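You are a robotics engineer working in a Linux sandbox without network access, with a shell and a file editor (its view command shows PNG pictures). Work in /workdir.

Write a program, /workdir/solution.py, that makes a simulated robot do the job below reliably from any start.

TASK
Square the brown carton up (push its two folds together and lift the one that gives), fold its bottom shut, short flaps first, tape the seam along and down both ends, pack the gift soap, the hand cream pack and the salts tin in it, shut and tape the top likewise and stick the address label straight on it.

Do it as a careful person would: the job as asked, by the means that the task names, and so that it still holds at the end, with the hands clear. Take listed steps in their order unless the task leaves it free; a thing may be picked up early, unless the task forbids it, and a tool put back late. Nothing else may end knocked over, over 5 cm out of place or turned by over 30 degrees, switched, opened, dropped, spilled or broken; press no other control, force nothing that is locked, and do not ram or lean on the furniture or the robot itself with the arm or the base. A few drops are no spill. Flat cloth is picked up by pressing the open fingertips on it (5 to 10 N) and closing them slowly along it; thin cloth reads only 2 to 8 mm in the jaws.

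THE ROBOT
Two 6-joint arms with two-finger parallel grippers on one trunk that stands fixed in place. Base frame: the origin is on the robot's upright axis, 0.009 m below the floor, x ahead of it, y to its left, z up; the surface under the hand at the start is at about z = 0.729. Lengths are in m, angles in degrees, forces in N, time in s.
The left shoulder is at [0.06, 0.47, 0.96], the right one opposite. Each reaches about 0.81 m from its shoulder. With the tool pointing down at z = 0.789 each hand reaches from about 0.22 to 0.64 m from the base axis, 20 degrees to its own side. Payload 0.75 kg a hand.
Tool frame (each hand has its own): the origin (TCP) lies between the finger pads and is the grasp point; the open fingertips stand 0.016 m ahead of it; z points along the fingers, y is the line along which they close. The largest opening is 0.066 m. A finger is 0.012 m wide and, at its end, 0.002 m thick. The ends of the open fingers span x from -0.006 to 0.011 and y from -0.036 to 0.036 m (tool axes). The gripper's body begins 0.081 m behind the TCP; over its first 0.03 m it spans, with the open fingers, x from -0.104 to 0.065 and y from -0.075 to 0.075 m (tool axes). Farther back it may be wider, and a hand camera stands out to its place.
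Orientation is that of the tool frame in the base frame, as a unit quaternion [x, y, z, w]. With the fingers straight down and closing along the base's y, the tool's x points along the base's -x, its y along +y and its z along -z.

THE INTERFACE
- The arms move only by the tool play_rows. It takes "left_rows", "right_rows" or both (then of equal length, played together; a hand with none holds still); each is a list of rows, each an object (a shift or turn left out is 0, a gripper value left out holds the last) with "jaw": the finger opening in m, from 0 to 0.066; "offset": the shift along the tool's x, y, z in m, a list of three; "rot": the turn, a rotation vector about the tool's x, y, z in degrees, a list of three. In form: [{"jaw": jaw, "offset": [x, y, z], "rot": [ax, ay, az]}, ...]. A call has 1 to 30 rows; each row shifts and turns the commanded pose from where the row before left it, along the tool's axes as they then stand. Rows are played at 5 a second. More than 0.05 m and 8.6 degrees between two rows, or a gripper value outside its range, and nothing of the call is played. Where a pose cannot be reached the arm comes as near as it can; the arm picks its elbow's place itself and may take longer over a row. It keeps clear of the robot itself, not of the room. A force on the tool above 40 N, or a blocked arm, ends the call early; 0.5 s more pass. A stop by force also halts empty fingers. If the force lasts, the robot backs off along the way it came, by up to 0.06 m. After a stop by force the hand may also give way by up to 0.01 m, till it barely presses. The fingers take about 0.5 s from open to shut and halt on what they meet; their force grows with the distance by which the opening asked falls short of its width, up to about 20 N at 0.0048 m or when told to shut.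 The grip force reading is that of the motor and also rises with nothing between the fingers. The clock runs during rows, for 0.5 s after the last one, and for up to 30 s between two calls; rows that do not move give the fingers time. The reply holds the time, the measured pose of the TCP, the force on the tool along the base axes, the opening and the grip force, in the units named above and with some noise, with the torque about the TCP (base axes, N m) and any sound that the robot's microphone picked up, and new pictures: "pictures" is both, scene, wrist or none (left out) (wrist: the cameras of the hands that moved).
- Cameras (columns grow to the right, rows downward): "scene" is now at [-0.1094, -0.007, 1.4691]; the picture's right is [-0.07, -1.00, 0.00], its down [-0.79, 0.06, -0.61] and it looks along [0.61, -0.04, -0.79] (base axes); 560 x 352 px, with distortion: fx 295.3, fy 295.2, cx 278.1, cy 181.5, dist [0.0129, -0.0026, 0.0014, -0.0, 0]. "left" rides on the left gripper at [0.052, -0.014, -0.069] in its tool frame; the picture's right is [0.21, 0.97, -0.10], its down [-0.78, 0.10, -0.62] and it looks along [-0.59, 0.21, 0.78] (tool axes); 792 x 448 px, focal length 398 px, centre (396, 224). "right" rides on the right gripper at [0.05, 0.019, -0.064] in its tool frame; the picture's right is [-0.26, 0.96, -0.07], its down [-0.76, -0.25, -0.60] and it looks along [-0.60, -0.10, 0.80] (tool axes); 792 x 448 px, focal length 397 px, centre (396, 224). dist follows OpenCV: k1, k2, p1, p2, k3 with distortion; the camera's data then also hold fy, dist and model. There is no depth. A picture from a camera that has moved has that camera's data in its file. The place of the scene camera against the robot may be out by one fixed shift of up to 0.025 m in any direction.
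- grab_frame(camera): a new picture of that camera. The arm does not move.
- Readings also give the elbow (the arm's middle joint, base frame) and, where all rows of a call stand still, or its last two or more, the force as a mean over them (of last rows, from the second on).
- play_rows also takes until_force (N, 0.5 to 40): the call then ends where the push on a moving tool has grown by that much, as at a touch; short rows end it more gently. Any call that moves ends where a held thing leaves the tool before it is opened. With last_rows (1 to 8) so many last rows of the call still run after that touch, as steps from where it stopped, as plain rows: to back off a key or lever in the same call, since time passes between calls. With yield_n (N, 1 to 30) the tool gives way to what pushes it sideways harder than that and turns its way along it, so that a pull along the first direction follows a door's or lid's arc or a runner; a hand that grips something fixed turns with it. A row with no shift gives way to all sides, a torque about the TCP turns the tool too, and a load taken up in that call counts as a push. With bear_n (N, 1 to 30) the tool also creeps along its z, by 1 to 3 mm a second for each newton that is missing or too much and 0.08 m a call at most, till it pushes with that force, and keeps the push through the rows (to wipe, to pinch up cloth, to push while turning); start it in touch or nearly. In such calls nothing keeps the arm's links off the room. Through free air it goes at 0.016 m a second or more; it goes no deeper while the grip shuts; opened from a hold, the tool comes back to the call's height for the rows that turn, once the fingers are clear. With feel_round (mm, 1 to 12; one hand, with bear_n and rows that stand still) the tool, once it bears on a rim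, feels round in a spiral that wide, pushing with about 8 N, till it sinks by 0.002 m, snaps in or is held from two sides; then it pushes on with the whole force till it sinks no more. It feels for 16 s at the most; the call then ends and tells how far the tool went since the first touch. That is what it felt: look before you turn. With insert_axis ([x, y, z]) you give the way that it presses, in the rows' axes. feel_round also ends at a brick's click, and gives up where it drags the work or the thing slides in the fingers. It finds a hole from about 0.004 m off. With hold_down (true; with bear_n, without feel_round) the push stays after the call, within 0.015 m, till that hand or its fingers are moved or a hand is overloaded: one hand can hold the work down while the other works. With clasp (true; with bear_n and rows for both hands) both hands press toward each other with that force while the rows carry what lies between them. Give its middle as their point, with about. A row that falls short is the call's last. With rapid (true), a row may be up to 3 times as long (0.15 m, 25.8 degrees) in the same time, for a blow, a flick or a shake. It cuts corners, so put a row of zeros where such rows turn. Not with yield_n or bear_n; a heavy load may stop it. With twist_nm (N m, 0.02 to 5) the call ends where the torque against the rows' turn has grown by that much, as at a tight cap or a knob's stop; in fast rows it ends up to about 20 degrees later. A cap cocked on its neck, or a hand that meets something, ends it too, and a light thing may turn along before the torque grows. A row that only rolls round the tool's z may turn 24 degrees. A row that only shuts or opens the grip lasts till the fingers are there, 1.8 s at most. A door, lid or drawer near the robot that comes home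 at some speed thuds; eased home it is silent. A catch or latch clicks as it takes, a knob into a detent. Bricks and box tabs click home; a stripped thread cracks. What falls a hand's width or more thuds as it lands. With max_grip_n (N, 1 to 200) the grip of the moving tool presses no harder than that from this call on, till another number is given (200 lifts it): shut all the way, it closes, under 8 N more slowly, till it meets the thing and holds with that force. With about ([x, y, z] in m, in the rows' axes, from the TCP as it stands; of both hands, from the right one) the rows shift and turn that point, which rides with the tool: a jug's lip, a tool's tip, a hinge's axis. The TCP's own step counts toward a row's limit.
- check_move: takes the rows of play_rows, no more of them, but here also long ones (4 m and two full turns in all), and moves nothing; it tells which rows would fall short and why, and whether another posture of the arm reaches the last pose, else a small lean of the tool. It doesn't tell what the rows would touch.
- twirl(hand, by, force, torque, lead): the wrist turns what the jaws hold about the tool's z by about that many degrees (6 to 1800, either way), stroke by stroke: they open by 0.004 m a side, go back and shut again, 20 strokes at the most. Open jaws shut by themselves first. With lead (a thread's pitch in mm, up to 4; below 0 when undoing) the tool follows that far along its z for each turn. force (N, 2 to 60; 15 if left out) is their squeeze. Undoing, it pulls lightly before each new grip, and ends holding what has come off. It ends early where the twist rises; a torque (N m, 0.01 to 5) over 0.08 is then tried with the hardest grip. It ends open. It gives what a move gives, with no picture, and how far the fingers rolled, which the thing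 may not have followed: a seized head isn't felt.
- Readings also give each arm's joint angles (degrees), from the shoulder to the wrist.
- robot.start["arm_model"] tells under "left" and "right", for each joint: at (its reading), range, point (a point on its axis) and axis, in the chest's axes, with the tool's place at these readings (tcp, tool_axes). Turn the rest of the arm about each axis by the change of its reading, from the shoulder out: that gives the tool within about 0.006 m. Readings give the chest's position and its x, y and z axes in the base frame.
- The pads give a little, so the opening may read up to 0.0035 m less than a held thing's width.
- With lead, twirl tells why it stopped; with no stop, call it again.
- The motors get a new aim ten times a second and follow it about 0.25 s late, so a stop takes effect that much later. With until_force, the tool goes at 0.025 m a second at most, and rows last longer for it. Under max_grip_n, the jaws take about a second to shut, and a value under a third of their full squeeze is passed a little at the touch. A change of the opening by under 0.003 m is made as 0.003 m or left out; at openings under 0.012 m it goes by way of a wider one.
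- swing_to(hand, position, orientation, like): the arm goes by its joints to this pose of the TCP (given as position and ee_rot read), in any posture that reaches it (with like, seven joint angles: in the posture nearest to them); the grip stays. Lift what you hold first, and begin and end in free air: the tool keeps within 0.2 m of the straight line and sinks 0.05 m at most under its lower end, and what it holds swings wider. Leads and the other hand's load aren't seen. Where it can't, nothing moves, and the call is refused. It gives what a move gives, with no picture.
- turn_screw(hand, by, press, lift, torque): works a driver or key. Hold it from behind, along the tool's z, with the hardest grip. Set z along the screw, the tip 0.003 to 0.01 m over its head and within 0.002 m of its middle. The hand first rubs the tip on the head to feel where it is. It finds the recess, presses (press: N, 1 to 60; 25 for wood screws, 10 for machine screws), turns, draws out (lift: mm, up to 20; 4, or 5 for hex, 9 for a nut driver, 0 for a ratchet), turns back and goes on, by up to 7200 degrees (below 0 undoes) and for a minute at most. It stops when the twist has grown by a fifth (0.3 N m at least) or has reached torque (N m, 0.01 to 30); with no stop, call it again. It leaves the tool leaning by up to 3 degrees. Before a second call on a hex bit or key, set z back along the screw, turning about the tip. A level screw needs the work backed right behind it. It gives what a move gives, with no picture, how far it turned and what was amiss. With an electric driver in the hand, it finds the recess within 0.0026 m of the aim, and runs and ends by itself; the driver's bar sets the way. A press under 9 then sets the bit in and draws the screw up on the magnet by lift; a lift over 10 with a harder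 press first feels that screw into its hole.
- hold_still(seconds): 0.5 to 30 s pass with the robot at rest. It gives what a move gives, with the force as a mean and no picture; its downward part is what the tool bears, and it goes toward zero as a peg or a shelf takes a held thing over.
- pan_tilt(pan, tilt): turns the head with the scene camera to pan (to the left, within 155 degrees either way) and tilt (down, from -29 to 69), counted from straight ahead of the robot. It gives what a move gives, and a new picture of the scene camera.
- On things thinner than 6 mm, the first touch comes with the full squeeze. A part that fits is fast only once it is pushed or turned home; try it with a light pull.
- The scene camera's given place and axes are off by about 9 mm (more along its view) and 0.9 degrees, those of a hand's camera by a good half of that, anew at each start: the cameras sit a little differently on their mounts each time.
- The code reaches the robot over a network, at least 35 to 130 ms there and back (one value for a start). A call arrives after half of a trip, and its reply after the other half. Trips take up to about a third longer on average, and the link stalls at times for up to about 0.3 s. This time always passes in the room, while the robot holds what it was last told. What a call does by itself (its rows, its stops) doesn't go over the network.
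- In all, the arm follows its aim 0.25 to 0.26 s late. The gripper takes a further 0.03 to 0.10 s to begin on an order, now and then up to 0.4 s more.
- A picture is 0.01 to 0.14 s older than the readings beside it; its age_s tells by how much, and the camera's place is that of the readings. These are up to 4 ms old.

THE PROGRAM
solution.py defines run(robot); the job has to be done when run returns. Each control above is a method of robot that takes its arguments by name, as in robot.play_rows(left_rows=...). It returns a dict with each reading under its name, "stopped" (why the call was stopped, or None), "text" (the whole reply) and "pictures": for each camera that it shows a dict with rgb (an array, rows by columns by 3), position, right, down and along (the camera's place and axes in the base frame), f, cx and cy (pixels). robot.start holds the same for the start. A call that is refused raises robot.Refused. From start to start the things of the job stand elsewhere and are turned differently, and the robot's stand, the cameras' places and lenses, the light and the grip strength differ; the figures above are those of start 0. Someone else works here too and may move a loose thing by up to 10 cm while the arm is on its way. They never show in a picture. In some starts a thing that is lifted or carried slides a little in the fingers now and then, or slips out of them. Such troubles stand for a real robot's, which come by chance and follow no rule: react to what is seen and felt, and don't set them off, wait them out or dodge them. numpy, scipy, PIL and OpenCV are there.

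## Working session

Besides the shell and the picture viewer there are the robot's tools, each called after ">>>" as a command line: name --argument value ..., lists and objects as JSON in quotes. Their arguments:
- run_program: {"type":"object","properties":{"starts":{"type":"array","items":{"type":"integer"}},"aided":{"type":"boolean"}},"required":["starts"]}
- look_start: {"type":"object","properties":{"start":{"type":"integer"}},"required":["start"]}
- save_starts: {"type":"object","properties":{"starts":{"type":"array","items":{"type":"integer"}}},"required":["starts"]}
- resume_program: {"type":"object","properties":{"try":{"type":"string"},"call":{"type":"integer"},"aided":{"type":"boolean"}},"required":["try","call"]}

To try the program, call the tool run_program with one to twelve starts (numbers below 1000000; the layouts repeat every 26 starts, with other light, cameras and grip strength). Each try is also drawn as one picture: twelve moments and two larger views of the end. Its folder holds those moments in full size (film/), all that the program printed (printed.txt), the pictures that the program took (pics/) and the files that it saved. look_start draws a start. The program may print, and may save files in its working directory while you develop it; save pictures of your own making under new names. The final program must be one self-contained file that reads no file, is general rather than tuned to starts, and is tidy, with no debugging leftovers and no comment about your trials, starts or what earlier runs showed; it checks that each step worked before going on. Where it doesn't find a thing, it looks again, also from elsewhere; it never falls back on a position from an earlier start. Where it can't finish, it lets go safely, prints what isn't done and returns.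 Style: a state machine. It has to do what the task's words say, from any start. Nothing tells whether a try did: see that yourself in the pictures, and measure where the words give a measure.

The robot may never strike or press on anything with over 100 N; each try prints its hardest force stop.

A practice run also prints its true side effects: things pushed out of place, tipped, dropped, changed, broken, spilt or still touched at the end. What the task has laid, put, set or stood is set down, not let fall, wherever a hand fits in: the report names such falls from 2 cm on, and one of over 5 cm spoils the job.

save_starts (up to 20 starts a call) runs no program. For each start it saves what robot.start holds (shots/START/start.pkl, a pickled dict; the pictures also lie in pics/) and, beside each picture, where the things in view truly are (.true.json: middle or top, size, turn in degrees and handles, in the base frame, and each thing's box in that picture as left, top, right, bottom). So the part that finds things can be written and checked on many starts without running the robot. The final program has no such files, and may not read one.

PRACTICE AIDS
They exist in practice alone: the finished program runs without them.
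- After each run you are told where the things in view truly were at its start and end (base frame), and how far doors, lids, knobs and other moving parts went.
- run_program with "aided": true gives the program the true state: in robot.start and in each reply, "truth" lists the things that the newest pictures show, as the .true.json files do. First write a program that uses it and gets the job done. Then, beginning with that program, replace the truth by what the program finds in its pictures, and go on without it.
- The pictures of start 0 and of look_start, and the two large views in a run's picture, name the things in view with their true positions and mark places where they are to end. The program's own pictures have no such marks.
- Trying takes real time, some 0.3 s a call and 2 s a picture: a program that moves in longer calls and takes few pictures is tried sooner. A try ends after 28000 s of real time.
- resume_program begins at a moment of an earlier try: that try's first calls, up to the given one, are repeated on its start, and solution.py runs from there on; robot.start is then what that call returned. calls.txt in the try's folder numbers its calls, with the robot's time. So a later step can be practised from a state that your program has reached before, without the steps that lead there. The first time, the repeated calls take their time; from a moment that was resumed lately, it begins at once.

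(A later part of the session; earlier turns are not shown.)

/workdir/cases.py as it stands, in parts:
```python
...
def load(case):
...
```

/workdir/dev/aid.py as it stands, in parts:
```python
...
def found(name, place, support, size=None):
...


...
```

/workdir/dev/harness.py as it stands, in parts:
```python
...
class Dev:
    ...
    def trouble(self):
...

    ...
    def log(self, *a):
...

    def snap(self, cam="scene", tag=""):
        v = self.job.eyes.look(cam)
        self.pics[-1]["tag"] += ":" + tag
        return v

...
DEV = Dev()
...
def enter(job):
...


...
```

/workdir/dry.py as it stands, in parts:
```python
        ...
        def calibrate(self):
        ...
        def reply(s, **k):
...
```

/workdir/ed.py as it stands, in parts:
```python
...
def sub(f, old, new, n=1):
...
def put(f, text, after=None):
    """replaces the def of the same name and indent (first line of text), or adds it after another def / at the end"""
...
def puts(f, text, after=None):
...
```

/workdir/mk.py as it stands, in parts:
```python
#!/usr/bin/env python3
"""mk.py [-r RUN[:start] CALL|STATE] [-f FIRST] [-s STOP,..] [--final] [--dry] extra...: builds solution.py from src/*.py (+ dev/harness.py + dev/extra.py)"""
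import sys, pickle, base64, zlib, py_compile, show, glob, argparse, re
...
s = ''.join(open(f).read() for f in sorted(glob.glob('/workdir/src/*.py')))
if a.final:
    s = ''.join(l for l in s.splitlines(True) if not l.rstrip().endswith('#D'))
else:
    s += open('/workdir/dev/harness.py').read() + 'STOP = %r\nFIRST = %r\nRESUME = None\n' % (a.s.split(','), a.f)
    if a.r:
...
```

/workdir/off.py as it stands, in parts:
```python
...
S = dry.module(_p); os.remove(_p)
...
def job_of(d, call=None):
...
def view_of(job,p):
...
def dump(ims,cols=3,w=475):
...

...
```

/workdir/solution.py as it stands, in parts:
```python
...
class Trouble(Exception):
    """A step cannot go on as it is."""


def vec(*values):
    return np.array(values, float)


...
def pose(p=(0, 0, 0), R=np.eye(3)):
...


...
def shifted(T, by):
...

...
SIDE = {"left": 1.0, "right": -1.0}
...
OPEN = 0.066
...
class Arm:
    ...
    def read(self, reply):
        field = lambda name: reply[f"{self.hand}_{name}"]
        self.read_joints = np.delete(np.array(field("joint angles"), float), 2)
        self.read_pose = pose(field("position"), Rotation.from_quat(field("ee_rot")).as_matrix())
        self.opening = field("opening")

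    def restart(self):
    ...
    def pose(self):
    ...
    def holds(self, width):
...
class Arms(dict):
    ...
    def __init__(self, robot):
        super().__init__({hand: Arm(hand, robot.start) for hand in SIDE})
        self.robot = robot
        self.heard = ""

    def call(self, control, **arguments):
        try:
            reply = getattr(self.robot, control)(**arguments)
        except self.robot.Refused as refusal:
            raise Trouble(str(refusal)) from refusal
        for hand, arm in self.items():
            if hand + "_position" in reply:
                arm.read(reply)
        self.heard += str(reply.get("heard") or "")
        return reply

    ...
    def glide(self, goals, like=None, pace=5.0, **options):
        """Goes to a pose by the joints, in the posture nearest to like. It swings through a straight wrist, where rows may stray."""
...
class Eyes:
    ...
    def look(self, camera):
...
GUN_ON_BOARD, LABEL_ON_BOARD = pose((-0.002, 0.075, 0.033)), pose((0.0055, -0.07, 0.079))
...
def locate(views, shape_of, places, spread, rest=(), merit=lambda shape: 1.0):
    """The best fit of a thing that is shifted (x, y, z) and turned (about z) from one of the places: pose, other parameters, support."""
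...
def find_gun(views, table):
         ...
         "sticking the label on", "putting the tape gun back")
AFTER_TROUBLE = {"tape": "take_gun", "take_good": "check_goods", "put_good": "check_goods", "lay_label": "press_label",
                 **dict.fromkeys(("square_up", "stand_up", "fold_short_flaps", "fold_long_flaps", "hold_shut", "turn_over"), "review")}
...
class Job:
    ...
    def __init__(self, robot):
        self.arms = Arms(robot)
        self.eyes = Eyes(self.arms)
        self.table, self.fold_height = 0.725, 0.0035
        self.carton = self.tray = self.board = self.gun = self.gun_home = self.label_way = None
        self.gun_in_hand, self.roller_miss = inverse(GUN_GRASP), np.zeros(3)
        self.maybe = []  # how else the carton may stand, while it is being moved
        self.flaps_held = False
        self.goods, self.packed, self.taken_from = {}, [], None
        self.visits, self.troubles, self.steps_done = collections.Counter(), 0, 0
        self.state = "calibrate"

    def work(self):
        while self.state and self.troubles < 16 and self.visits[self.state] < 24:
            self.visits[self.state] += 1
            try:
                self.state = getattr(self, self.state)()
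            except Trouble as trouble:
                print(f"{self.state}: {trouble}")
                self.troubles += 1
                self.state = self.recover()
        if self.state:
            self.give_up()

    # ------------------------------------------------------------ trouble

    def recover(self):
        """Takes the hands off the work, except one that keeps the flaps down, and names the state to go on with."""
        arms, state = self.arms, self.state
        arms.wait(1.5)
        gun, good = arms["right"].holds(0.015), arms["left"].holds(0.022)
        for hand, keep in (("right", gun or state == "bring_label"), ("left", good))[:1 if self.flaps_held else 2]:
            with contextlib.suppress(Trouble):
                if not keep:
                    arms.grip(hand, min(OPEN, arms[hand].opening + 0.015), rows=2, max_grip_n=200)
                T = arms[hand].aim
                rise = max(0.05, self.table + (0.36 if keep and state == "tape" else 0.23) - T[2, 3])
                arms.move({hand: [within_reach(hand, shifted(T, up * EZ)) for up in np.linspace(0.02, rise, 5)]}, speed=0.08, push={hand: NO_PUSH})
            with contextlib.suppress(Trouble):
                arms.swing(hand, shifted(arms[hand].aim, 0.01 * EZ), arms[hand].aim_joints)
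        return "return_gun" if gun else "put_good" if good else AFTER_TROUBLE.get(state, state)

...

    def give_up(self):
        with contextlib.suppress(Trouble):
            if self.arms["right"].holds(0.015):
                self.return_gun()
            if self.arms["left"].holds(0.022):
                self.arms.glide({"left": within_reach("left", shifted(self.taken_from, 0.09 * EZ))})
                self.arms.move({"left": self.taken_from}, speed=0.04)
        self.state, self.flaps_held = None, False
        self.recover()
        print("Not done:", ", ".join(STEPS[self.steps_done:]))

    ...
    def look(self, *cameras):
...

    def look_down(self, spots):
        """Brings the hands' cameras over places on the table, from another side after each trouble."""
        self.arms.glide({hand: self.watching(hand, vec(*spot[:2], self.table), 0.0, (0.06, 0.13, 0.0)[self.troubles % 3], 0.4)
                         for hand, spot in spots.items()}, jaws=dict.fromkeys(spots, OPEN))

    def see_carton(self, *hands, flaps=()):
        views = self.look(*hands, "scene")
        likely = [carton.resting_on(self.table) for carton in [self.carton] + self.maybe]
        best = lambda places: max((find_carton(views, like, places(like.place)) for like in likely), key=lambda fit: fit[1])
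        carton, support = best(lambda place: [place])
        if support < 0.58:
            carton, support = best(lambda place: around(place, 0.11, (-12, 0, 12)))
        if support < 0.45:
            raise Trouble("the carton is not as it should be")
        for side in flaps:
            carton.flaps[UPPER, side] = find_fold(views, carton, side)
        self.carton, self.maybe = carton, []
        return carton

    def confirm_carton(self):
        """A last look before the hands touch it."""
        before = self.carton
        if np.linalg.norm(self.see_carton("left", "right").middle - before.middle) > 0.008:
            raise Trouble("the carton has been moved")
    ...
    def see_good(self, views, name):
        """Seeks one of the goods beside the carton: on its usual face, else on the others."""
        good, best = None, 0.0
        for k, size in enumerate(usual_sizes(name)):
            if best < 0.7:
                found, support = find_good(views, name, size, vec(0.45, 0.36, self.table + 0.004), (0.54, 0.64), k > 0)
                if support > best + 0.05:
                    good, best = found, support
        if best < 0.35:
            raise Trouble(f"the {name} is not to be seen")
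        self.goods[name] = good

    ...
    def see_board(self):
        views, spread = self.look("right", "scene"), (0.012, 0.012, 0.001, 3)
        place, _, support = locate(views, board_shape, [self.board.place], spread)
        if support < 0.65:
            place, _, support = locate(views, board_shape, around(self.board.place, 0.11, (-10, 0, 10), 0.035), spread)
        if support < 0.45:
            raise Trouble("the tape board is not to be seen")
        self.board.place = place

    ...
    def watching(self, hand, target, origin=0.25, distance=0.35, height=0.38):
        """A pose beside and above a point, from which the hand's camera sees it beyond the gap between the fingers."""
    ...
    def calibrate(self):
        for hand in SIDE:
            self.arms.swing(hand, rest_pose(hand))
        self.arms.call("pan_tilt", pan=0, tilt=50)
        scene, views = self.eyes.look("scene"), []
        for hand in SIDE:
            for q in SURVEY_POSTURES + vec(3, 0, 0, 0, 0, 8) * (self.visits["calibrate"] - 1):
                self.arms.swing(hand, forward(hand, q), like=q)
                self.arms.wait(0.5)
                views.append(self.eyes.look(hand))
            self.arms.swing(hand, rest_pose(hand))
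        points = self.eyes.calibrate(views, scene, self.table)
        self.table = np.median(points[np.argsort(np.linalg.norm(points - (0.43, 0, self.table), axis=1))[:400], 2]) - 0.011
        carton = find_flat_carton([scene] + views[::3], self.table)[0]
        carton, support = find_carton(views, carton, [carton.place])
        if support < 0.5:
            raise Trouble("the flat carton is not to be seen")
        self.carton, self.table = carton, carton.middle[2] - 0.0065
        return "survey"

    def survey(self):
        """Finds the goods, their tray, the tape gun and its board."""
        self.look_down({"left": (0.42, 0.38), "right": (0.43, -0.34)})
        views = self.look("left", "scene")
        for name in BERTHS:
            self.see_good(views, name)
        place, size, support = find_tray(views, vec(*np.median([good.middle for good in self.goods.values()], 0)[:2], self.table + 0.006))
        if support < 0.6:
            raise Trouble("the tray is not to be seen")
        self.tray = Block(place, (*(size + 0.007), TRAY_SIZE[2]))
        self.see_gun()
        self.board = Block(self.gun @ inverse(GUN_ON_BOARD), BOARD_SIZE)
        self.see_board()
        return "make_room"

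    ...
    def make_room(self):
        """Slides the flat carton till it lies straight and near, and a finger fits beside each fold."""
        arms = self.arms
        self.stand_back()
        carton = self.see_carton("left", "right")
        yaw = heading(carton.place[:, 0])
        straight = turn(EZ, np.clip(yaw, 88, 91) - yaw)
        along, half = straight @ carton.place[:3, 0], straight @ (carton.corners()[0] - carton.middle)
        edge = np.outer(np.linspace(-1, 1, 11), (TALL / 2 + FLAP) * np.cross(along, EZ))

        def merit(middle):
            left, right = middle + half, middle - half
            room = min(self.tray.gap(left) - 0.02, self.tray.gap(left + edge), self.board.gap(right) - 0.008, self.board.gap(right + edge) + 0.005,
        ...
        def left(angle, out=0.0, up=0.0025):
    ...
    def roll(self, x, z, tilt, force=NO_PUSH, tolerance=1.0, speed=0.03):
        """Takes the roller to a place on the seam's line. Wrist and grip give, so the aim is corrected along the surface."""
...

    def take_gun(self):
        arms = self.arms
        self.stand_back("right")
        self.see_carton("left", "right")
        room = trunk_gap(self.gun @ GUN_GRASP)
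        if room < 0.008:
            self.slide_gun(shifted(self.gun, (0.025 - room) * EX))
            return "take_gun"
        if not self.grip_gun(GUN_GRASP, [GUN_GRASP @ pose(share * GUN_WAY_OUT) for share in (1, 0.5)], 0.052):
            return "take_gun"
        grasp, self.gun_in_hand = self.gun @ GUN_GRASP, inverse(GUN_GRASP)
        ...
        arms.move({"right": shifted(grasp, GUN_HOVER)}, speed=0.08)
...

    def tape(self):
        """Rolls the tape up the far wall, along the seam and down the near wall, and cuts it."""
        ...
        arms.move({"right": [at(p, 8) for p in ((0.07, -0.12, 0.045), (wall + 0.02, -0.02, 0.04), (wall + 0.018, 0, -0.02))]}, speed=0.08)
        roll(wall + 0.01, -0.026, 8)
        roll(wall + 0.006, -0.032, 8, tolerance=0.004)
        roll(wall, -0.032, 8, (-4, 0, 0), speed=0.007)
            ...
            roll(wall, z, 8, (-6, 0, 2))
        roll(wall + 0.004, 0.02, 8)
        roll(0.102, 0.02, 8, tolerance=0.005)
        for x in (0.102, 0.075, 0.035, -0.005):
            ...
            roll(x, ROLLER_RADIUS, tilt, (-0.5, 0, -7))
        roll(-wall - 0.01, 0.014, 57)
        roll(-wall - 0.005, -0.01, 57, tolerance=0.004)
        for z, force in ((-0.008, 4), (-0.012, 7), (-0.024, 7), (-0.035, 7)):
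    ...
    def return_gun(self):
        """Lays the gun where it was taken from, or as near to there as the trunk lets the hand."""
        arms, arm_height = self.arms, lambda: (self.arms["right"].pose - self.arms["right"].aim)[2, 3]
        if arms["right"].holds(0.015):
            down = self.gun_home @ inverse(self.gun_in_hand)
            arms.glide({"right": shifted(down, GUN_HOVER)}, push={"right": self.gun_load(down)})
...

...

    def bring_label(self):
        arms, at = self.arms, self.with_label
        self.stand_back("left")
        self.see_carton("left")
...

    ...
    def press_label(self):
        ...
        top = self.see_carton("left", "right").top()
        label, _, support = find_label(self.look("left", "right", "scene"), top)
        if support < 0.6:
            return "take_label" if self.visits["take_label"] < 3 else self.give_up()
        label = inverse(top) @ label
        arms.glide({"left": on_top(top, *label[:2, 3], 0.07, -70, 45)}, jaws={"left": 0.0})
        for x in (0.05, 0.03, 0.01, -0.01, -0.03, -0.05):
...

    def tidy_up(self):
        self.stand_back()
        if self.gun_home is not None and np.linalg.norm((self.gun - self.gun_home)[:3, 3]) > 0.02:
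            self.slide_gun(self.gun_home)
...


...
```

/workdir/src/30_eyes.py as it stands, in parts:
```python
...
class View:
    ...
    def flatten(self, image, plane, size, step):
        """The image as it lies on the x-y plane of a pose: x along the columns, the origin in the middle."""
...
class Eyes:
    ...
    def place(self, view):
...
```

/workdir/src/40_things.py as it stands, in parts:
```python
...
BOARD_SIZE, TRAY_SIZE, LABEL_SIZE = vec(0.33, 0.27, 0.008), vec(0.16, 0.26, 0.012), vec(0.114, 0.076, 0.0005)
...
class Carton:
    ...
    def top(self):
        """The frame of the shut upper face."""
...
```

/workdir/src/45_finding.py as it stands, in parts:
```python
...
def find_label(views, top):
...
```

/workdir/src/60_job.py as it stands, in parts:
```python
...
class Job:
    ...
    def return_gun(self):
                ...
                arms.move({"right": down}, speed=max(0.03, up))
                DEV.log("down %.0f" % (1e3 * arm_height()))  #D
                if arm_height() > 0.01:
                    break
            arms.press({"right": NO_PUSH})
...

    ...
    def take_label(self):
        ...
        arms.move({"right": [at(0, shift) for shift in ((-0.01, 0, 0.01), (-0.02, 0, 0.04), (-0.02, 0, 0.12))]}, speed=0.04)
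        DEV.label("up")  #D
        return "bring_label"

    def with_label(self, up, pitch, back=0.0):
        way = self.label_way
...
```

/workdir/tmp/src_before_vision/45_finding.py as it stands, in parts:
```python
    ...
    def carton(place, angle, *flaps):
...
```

```bash
cd /workdir && cp -r src old/src_083 && ./py - <<'E'
from off import *
import glob
for dn in sorted(glob.glob('runs/08[1-3]_start*')):
    try: d=pickle.load(open(dn+'/dev.pkl','rb'))
    except Exception: continue
    P=[p for p in d['pics'] if p['tag']=='press_label']
    if not P: continue
    job=job_of(d,P[5]['call']); a=S.find_label([view_of(job,p) for p in P[3:6]],job.carton.top())[2]
    Q=[p for p in d['pics'] if p['tag']=='check_tape'][-6:-3]
    job=job_of(d,Q[-1]['call']+1); b=S.find_label([view_of(job,p) for p in Q],job.carton.top())[2]
    print(dn[6:],'%.2f %.2f'%(a,b),end=' | ')
E
cat dry.py | cut -c1-200
```

```text
81_start20 0.76 0.49 | 81_start53 0.85 0.61 | 81_start54 0.80 0.55 | 81_start55 0.92 0.54 | 81_start60 0.79 0.49 | 81_start62 0.89 0.48 | 81_start65 0.91 0.60 | 83_start14 0.91 0.46 | 83_start17 0.78 0.56 | 83_start18 0.89 0.50 | 83_start19 0.95 0.55 | 83_start21 0.98 0.49 | 83_start22 0.88 0.59 | 83_start25 0.86 0.49 | 83_start58 0.91 0.53 | """dry run of solution.py against a kinematic mock; python dry.py [first last]: all layouts"""
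import sys, pickle, numpy as np, show, importlib.util, os, json, glob, copy, clear
def module(path='/workdir/solution.py'):
    spec = importlib.util.spec_from_file_location('S', path); S = importlib.util.module_from_spec(spec); spec.loader.exec_module(S); return S
def truth_of(s):
    out = {}
    for f in glob.glob('/workdir/shots/%d/pics/*.true.json' % s):
        d = json.load(open(f)); out.update({t['name']: t for t in (d if isinstance(d, list) else d.get('things', d))})
    lv = lambda a: np.array([np.cos(np.radians(a)), np.sin(np.radians(a)), 0]); z = out['order tray']['foot_top_z'][0]
    l = out['address label']; y = (l['yaw'] + 180) % 180 - 90; at = lambda a, b, h: list((np.array(l['centre']) + a * lv(y) + b * lv(y + 90)) * (1, 1, 0) + (0, 0, z + h))
    out.setdefault('red tape gun', dict(name='red tape gun', yaw=y, centre=at(-.0075, .145, .037), size=[.3, .1, .06], handles=[at(-.1, .127, .037)]))
    out.setdefault('tape board', dict(name='tape board', yaw=y, centre=at(-.005, .07, .004), size=[.33, .27, .008], foot_top_z=[z, z + .008]))
    return out
def main(run=None, call=None, start=19, S=None):
    S = S or module(); S.DEV.__init__(); S.DEV.mark = S.DEV.save = lambda: None
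    st = pickle.load(open('/workdir/shots/%d/start.pkl' % start, 'rb')); pics = {c: dict(p, rgb=p['rgb'][:8, :8]) for c, p in st['pictures'].items()}; truth = truth_of(start)
    if run: truth = S.RESUME['truth']; st = {**st, **S.RESUME['reading']}
    else:
        def calibrate(self):
            for h in S.SIDE: self.arms.swing(h, S.rest_pose(h))
            self.bias = np.zeros(3); self.table = S.tr('tape board')['foot_top_z'][0]; see_things(self); i = S.tr('inside')
            self.carton = S.true_carton(None) if S.tr('back wall') else S.Carton(S.pose(i['top'] + 0.044 * S.level(i['yaw'] + 90) - 0.074 * S.EZ - 0.075 * S.level(i['yaw']), S.turn(S.EZ, i['yaw']) @ S
            if self.carton.place[1, 0] < 0: print('flipped', start)
            for h in S.SIDE: self.eyes.on_tool[h] = S.inverse(S.Arm(h, st).pose) @ S.View(h, pics[h]).place
            return 'survey'
        S.Job.calibrate = calibrate
    def see_things(j):
        B = lambda t: S.Block(S.pose(t["centre"], S.turn(S.EZ, t["yaw"])), t["size"])
        j.tray = B(S.tr("order tray")); j.gun = B(S.tr("red tape gun")).place; j.goods = {g: B(S.tr(g)) for g in S.BERTHS}
    J = S.Job; J.see_carton = lambda j, *a, **k: (j.maybe.clear(), j.carton)[1]; J.see_good = lambda j, v, n: None; J.see_gun = J.see_board = J.check_held = lambda j, *a: None
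    J.see_held_gun = lambda j: j.gun_in_hand; S.measure_good = lambda v, c, n, g: (g, 1); S.bare_length = lambda *a: 0
    S.find_tray = lambda *a: (S.DEV.job.tray.place, S.DEV.job.tray.size[:2] - .007, 1); S.find_good = lambda v, n, *a: (S.DEV.job.goods[n], 1)
    S.DEV.gun = S.DEV.found = S.DEV.st = S.DEV.label = S.DEV.good = lambda *a: None
    worst = {}; near = {}; t0 = truth_of(start); g = t0['red tape gun']; G = S.pose(g['centre'], S.turn(S.EZ, g['yaw'])); z0 = t0['order tray']['foot_top_z'][0]
    boxes = dict(platform=(S.pose((0, 0, 0.433)), (0.18, 1, 0.4)))
    if not run:
        boxes.update(table=(S.pose((0.75, 0, z0 - 0.02)), (0.5, 1, 0.02)), gun=(G @ S.pose((0.036, 0.009, 0)), (0.045, 0.045, 0.029)), feeder=(G @ S.pose((0.035, -0.145, 0)), (0.06, 0.059, 0.046)))
        if 'carton leaflet' in t0:
            l = t0['carton leaflet']; boxes['leaflet'] = (S.pose(l['centre'], S.turn(S.EZ, l['yaw'] + 90) @ S.turn(S.EY, 25)) @ S.pose((-0.025, 0, 0)), (0.01, 0.21, 0.15))
    boxes = {k: (S.inverse(T), np.array(h)) for k, (T, h) in boxes.items()}
    if not hasattr(S.Arm, 'lead0'): S.Arm.lead0 = S.Arm.row
    def row(a, q, push):
        job = S.DEV.job; d = np.abs(q - a.aim_joints)
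        if abs(q[4]) < 12 and d[3] > 7 or d.max() > 25: worst.setdefault((job.state, a.hand[0], 'sing'), '%d:%s' % (S.DEV.calls, S.fmt(q)))
        if S.joint_margin(q) < 5: worst.setdefault((job.state, a.hand[0], 'lim'), '%d:%s' % (S.DEV.calls, S.fmt(q)))
        b = copy.copy(a); b.read_joints = q - a.zero; b.read_pose = S.forward(a.hand, b.read_joints); b.opening = a.jaw
        for k, P in enumerate(b.parts()[:-1]):
            P = clear.dense(P)
            for name, (inv, half) in boxes.items():
                if (name, job.state) in (('gun', 'take_gun'), ('gun', 'return_gun'), ('gun', 'tape')) or name == 'table' and k < 2: continue
                e = np.abs(S.apply(inv, P)) - half; c = e.max(1).min() + 0.018 * (k > 4)
                if c < (0.008 if name == 'platform' else -0.003) and c < near.get((job.state, a.hand[0], name), [1])[0]: near[job.state, a.hand[0], name] = c, k, S.DEV.calls
        return S.Arm.lead0(a, q, push)
    S.Arm.row = row
    def held(h):
        j = S.DEV.job
        if h == 'left': return j.goods[j.next_good()].size[1] if j.state in ('take_good', 'put_good') and j.next_good() else 0
        return 0.0218 if j.state in ('take_gun', 'tape', 'return_gun', 'tidy_up') else 0.0027 if j.state != 'turn_over' else 0
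    S.find_label = lambda v, top: (top @ S.pose(S.LABEL_PLACE), 0, 1)
    class R:
        class Refused(Exception): pass
        start = {**st, 'truth': list(truth.values())}
        now = dict(start)
        def reply(s, **k):
            for h, a in S.DEV.job.arms.items():
                q = a.aim_joints - a.zero; T = S.forward(h, q)
                s.now.update({h + '_position': T[:3, 3].tolist(), h + '_ee_rot': S.Rotation.from_matrix(T[:3, :3]).as_quat().tolist(), h + '_joint angles': np.insert(q, 2, 0).tolist(), h + '_opening':
            return {**s.now, 'stopped': None, 'pictures': {}, **k}
        def swing_to(s, **k): return s.reply()
        def play_rows(s, **k):
            for h in S.SIDE:
                for r in k.get(h + '_rows', []):
                    o, w = r.get('offset', [0, 0, 0]), r.get('rot', [0, 0, 0])
                    if np.linalg.norm(o) > 0.05 or np.linalg.norm(w) > 8.6: raise s.Refused('row too long %s %s' % (o, w))
            return s.reply()
        def grab_frame(s, camera): return s.reply(pictures={camera: pics[camera]})
        def pan_tilt(s, **k): return s.grab_frame('scene')
        def hold_still(s, **k): return s.reply()
    os.chdir('/workdir/tmp'); S.DRY = True
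    import io, contextlib
    with contextlib.redirect_stdout(io.StringIO()): S.run(R())
    bad = [l for l in S.DEV.lines if 'REFUSED' in l or 'TROUBLE' in l]
    if __name__ == '__main__' and os.environ.get('G'): print(start, *[l.split(os.environ['G'])[1] for l in S.DEV.lines if os.environ['G'] in l], end=' | ')
    worst.update({k: '%d(%d)@%d' % (v[0] * 1e3, v[1], v[2]) for k, v in near.items()})
    if bad or worst or __name__ != '__main__':
        print('dry', start if not run else '', S.DEV.calls, S.DEV.job.state, *['%s %s %s %s;' % (*k, v) for k, v in worst.items()], *[l[-150:] for l in bad[:1]])
if __name__ == '__main__':
    S = module()
    def one(s): main(start=s, S=S); sys.stdout.flush()
    multiprocessing.Pool(2).map(one, list(map(int, sys.argv[1:])) or range(26), 1)
```

```bash
cd /workdir && ./py - <<'E'
from off import *
import glob
W=lambda V,T:','.join('%d'%np.median(v.flatten(v.rgb.min(2),T,0.6*S.LABEL_SIZE[:2],0.005)) for v in V)
for dn in sorted(glob.glob('runs/08[1-3]_start*')):
    try: d=pickle.load(open(dn+'/dev.pkl','rb'))
    except Exception: continue
    P=[p for p in d['pics'] if p['tag']=='press_label']
    if not P: continue
    job=job_of(d,P[5]['call']); V=[view_of(job,p) for p in P[3:6]]; a=W(V,S.find_label(V,job.carton.top())[0])
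    Q=[p for p in d['pics'] if p['tag']=='check_tape'][-6:-3]
    job=job_of(d,Q[-1]['call']+1); V=[view_of(job,p) for p in Q]; b=W(V,S.find_label(V,job.carton.top())[0])
    P=[p for p in d['pics'] if p['tag'].startswith('take_label') and p['cam']=='scene']; job=job_of(d,P[-1]['call'])
    print(dn[6:],a,' none',b,' feeder',W([view_of(job,p) for p in P],job.board.place@S.LABEL_ON_BOARD))
E
```

```text
81_start20 229,201,230  none 183,161,167  feeder 230,98
81_start53 223,238,232  none 164,180,173  feeder 228,111
81_start54 246,243,251  none 130,140,140  feeder 252,96
81_start55 248,230,247  none 136,128,126  feeder 247,112
81_start60 254,254,236  none 195,187,166  feeder 236,138
81_start62 254,254,255  none 127,133,153  feeder 254,104
81_start65 234,237,250  none 121,132,144  feeder 249,99
83_start14 253,254,236  none 185,160,150  feeder 238,141
83_start17 254,246,225  none 136,137,114  feeder 228,83
83_start18 236,241,225  none 161,147,158  feeder 223,100
83_start19 235,249,249  none 127,136,136  feeder 250,112
83_start21 226,229,229  none 131,146,142  feeder 228,98
83_start22 254,249,252  none 149,152,155  feeder 244,72
83_start25 237,243,232  none 156,138,139  feeder 229,110
83_start58 250,237,254  none 146,159,148  feeder 254,118
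```

```bash
cd /workdir && ./py - <<'E'
from ed import *
sub(10,'''    """A step cannot go on as it is."""
''','''    """A step cannot go on as it is."""


class Unseen(Trouble):
    """A thing is not found in the pictures."""
''')
sub(20,'''        self.heard = ""
''','''        self.heard = ""  #D
''')
sub(20,'''        self.heard += str(reply.get("heard") or "")
''','')
sub(20,'''        field = lambda name: reply[f"{self.hand}_{name}"]
        self.read_joints = np.delete(np.array(field("joint angles"), float), 2)
        self.read_pose = pose(field("position"), Rotation.from_quat(field("ee_rot")).as_matrix())
        self.opening = field("opening")
''','''        hand = self.hand
        self.read_joints = np.delete(np.array(reply[hand + "_joint angles"], float), 2)  # the third of seven is fixed
        self.read_pose = pose(reply[hand + "_position"], Rotation.from_quat(reply[hand + "_ee_rot"]).as_matrix())
        self.opening = reply[hand + "_opening"]
''')
put(45,'''
def shows_label(view, place):
    """Whether the picture is white all over a label's place."""
    return np.median(view.flatten(view.rgb.min(2), place, 0.6 * LABEL_SIZE[:2], 0.005)) > 185
''','find_label')
sub(60,'''        self.visits, self.troubles, self.steps_done = collections.Counter(), 0, 0
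''','''        self.visits, self.troubles, self.steps_done = collections.Counter(), 0, 0
        self.misses = 0  # looks in a row that have not found their thing
''')
puts(60,'''
    def work(self):
        while self.state and self.troubles < MOST_TROUBLES and self.visits[self.state] < MOST_VISITS:
            enter(self)  #D
            self.visits[self.state] += 1
            try:
                self.state, self.misses = getattr(self, self.state)(), 0
            except (Trouble, ValueError, cv2.error) as trouble:
                print(f"{self.state}: {trouble}")
                DEV.trouble()  #D
                self.troubles += 1
                self.misses += isinstance(trouble, Unseen)
                self.state = self.recover()
        if self.state:
            self.give_up()

    def has_gun(self):
        return self.arms["right"].holds(0.015)

    def has_good(self):
        return self.arms["left"].holds(0.022)
''')
sub(60,'''AFTER_TROUBLE = {''','''MOST_TROUBLES, MOST_VISITS = 16, 24
AFTER_TROUBLE = {''')
sub(60,'''gun, good = arms["right"].holds(0.015), arms["left"].holds(0.022)''','''gun, good = self.has_gun(), self.has_good()''')
sub(60,'''    def give_up(self):
        with contextlib.suppress(Trouble):
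            if self.arms["right"].holds(0.015):
                self.return_gun()
            if self.arms["left"].holds(0.022):
''','''    def give_up(self):
        """Sets down what the hands hold, takes them off the work and says what is left."""
        with contextlib.suppress(Trouble):
            if self.has_gun():
                self.return_gun()
            if self.has_good():
''')
puts(60,'''
    def look_down(self, spots):
        """Brings the hands' cameras over places on the table, from elsewhere after each miss."""
        aside = (0.06, 0.13, 0.0)[self.misses % 3]
        goals = {hand: self.watching(hand, vec(*spot[:2], self.table), 0.0, aside, 0.4) for hand, spot in spots.items()}
        self.arms.glide(goals, jaws=dict.fromkeys(goals, OPEN))

    def stand_back(self, *hands):
        """Brings the hands to where their cameras see the carton, from another side after each miss."""
        origin = (0.25, 0.45, 0.6)[self.misses % 3]
        goals = {hand: self.watching(hand, self.carton.middle, origin) for hand in hands or SIDE}
        self.arms.glide(goals, pace=6.0, jaws=dict.fromkeys(goals, OPEN))

    def see_gun(self):
        views = self.look("right", "scene")
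        fit = locate(views, gun_shape, [] if self.gun is None else [self.gun], (0.006, 0.006, 0.001, 2))
        if fit[2] < 0.7:
            fit = max(fit, find_gun(views, self.table), key=lambda found: found[2])
        if fit[2] < 0.55:
            raise Unseen("the tape gun is not to be seen")
        self.gun = fit[0]
        DEV.found("red tape gun", fit[0], fit[2])  #D
''')
for t in ('"the carton is not as it should be"','f"the {name} is not to be seen"','"the tape board is not to be seen"','"the flat carton is not to be seen"','"the tray is not to be seen"'):
    sub(60,'Trouble(%s)'%t,'Unseen(%s)'%t)
sub(60,'''    def take_gun(self):
        arms = self.arms
''','''    def take_gun(self):
        """Lifts the tape gun by its handle and sees how it sits in the fingers."""
        arms = self.arms
        if self.misses:
            self.look_down({"right": self.board.middle})
            self.see_gun()
''')
sub(60,'''        arms, arm_height = self.arms, lambda: (self.arms["right"].pose - self.arms["right"].aim)[2, 3]
        if arms["right"].holds(0.015):
''','''        arms = self.arms
        if self.has_gun():
''')
sub(60,'''                DEV.log("down %.0f" % (1e3 * arm_height()))  #D
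                if arm_height() > 0.01:
''','''                held_up = (arms["right"].pose - down)[2, 3]
                DEV.log("down %.0f" % (1e3 * held_up))  #D
                if held_up > 0.01:
''')
sub(60,'''        DEV.label("up")  #D
''','''        DEV.label("up")  #D
        if shows_label(self.eyes.look("scene"), label):
            raise Trouble("the label has stayed on its feeder")
''')
sub(60,'''        label, _, support = find_label(self.look("left", "right", "scene"), top)
        DEV.found("address label", label, support)  #D
        if support < 0.6:
            return "take_label" if self.visits["take_label"] < 3 else self.give_up()
''','''        views = self.look("left", "right", "scene")
        label, _, support = find_label(views, top)
        DEV.found("address label", label, support)  #D
        if support < 0.66 and not shows_label(views[2], label):
            if shows_label(views[2], self.board.place @ LABEL_ON_BOARD):
                return "take_label"
            raise Unseen("the label is not to be seen")
''')
sub(60,'''    def calibrate(self):
''','''    def calibrate(self):
        """Photographs the table from many postures to calibrate arms and cameras, and finds the flat carton."""
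''')
sub(60,'''    def bring_label(self):
''','''    def bring_label(self):
        """Carries the label to just above its place, in line with the carton."""
''')
sub(60,'''    def tidy_up(self):
''','''    def tidy_up(self):
        """Takes the hands clear, and slides the tape gun back if it had to be shifted."""
''')
sub(60,'''        roll(wall + 0.01, -0.026, 8)
''','''        # Stick the tape's end on the far wall and roll it up to the edge.
        roll(wall + 0.01, -0.026, 8)
''')
sub(60,'''        roll(wall + 0.004, 0.02, 8)
''','''        # Along the seam; half way, the left hand steps off it onto the left flap.
        roll(wall + 0.004, 0.02, 8)
''')
sub(60,'''        roll(-wall - 0.01, 0.014, 57)
''','''        # Down the near wall; tipping the gun there brings its blade through the tape.
        roll(-wall - 0.01, 0.014, 57)
''')
sub('dev/harness.py','''    def snap(self, cam="scene", tag=""):
''','''    def snap(self, cam="scene", tag=""):
        if "true_carton" not in globals(): return
''')
sub('dry.py',"S.bare_length = lambda *a: 0","S.bare_length = S.shows_label = lambda *a: 0")
E
cat > wrapl.py <<'E'
"""wraps long lines of the final build at commas / keywords inside brackets"""
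import io, tokenize, ast
W = 120
def wrap_source(s):
    for _ in range(400):
        L = s.split('\n'); toks = list(tokenize.generate_tokens(io.StringIO(s).readline)); stack = []; opts = {}; f = 0
        for k, t in enumerate(toks):
            if t.type == tokenize.FSTRING_START: f += 1
            if t.type == tokenize.FSTRING_END: f -= 1
            if f: continue
            r, c = t.start
            if stack and len(L[r - 1]) > W and toks[k - 1].end[0] == r and t.type != tokenize.NL and t.type != tokenize.COMMENT:
                comma = toks[k - 1].string == ',' and not stack[-1][1]
                key = t.string in ('for', 'if', 'or', 'and') and t.type == tokenize.NAME
                op = t.string in ('+', '-', '@') and L[r - 1][c - 1] == ' ' and L[r - 1][c + 1] == ' '
                if comma or key or op:
                    a, b = L[r - 1][:c].rstrip(), ' ' * stack[-1][0] + L[r - 1][c:]
                    if len(a) <= W:
                        cost = 100 * len(stack) + (60 if op else -20 if t.string == 'for' else 0) + (130 if len(b) > W else 0) + 0.3 * abs(len(a) - 100) + (200 if len(b.strip()) < 10 else 0) + (150 if len(a) - stack[-1][0] < 12 else 0)
                        opts.setdefault(r, []).append((cost, a, b))
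            if t.type == tokenize.OP and t.string in '([{': stack.append([t.end[1], 0])
            elif t.type == tokenize.OP and t.string in ')]}': stack.pop()
            elif stack and t.string in ('for', 'lambda'): stack[-1][1] = 1
            elif stack and t.string in ('in', ':'): stack[-1][1] = 0
        if not opts: return s
        r = min(opts); _, a, b = min(opts[r]); L[r - 1:r] = [a, b]; n = '\n'.join(L)
        assert ast.dump(ast.parse(n)) == ast.dump(ast.parse(s)); s = n
E
./py - <<'E'
from ed import *
sub('mk.py',"""endswith('#D'))
""","""endswith('#D'))
    import wrapl; open('/workdir/tmp/unwrapped.py', 'w').write(s); s = wrapl.wrap_source(s)
""")
E
./mk.py --final && awk 'length>120 {print length": "$0}' solution.py
```

```text
133:         """Goes to a pose by the joints, in the posture nearest to like. It swings through a straight wrist, where rows may stray."""
126:         """Comes to the aims along the same short ways again and again, and trims the commands till the tools arrive there."""
126:         """Finds the joints' zeros, the arms' lean and the cameras' mounts from pictures of the table. Gives the landmarks."""
139:     """Cuts the shape's edges into pieces of so many pixels. Gives those in sight: two corner numbers, the share between them, its span."""
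137:     """The best fit of a thing that is shifted (x, y, z) and turned (about z) from one of the places: pose, other parameters, support."""
127:     """The gun's pose in the hand, where it slides along the pads, droops, and gives a little against them; and the support."""
135:         if merit(goal) < merit(carton.middle) + 0.004 and 85 < yaw < 96 or self.visits["make_room"] > 3 + 3 * self.visits["square_up"]:
123:         """For the first flap the right hand straddles the second: it backs the wall and keeps the near short flap down."""
126:         """The tool pose that has the gun's roller at a place in the frame of the carton's top, nose down and tilted ahead."""
121:         """Comes to a grasp of the handle by poses in the gun's frame. Tells whether the gun stayed where it was seen."""
125:         """Takes the roller to a place on the seam's line. Wrist and grip give, so the aim is corrected along the surface."""
125:         """Clasps the long walls and rolls the carton onto its bottom: the left hand turns it, the right one is the pivot."""
```

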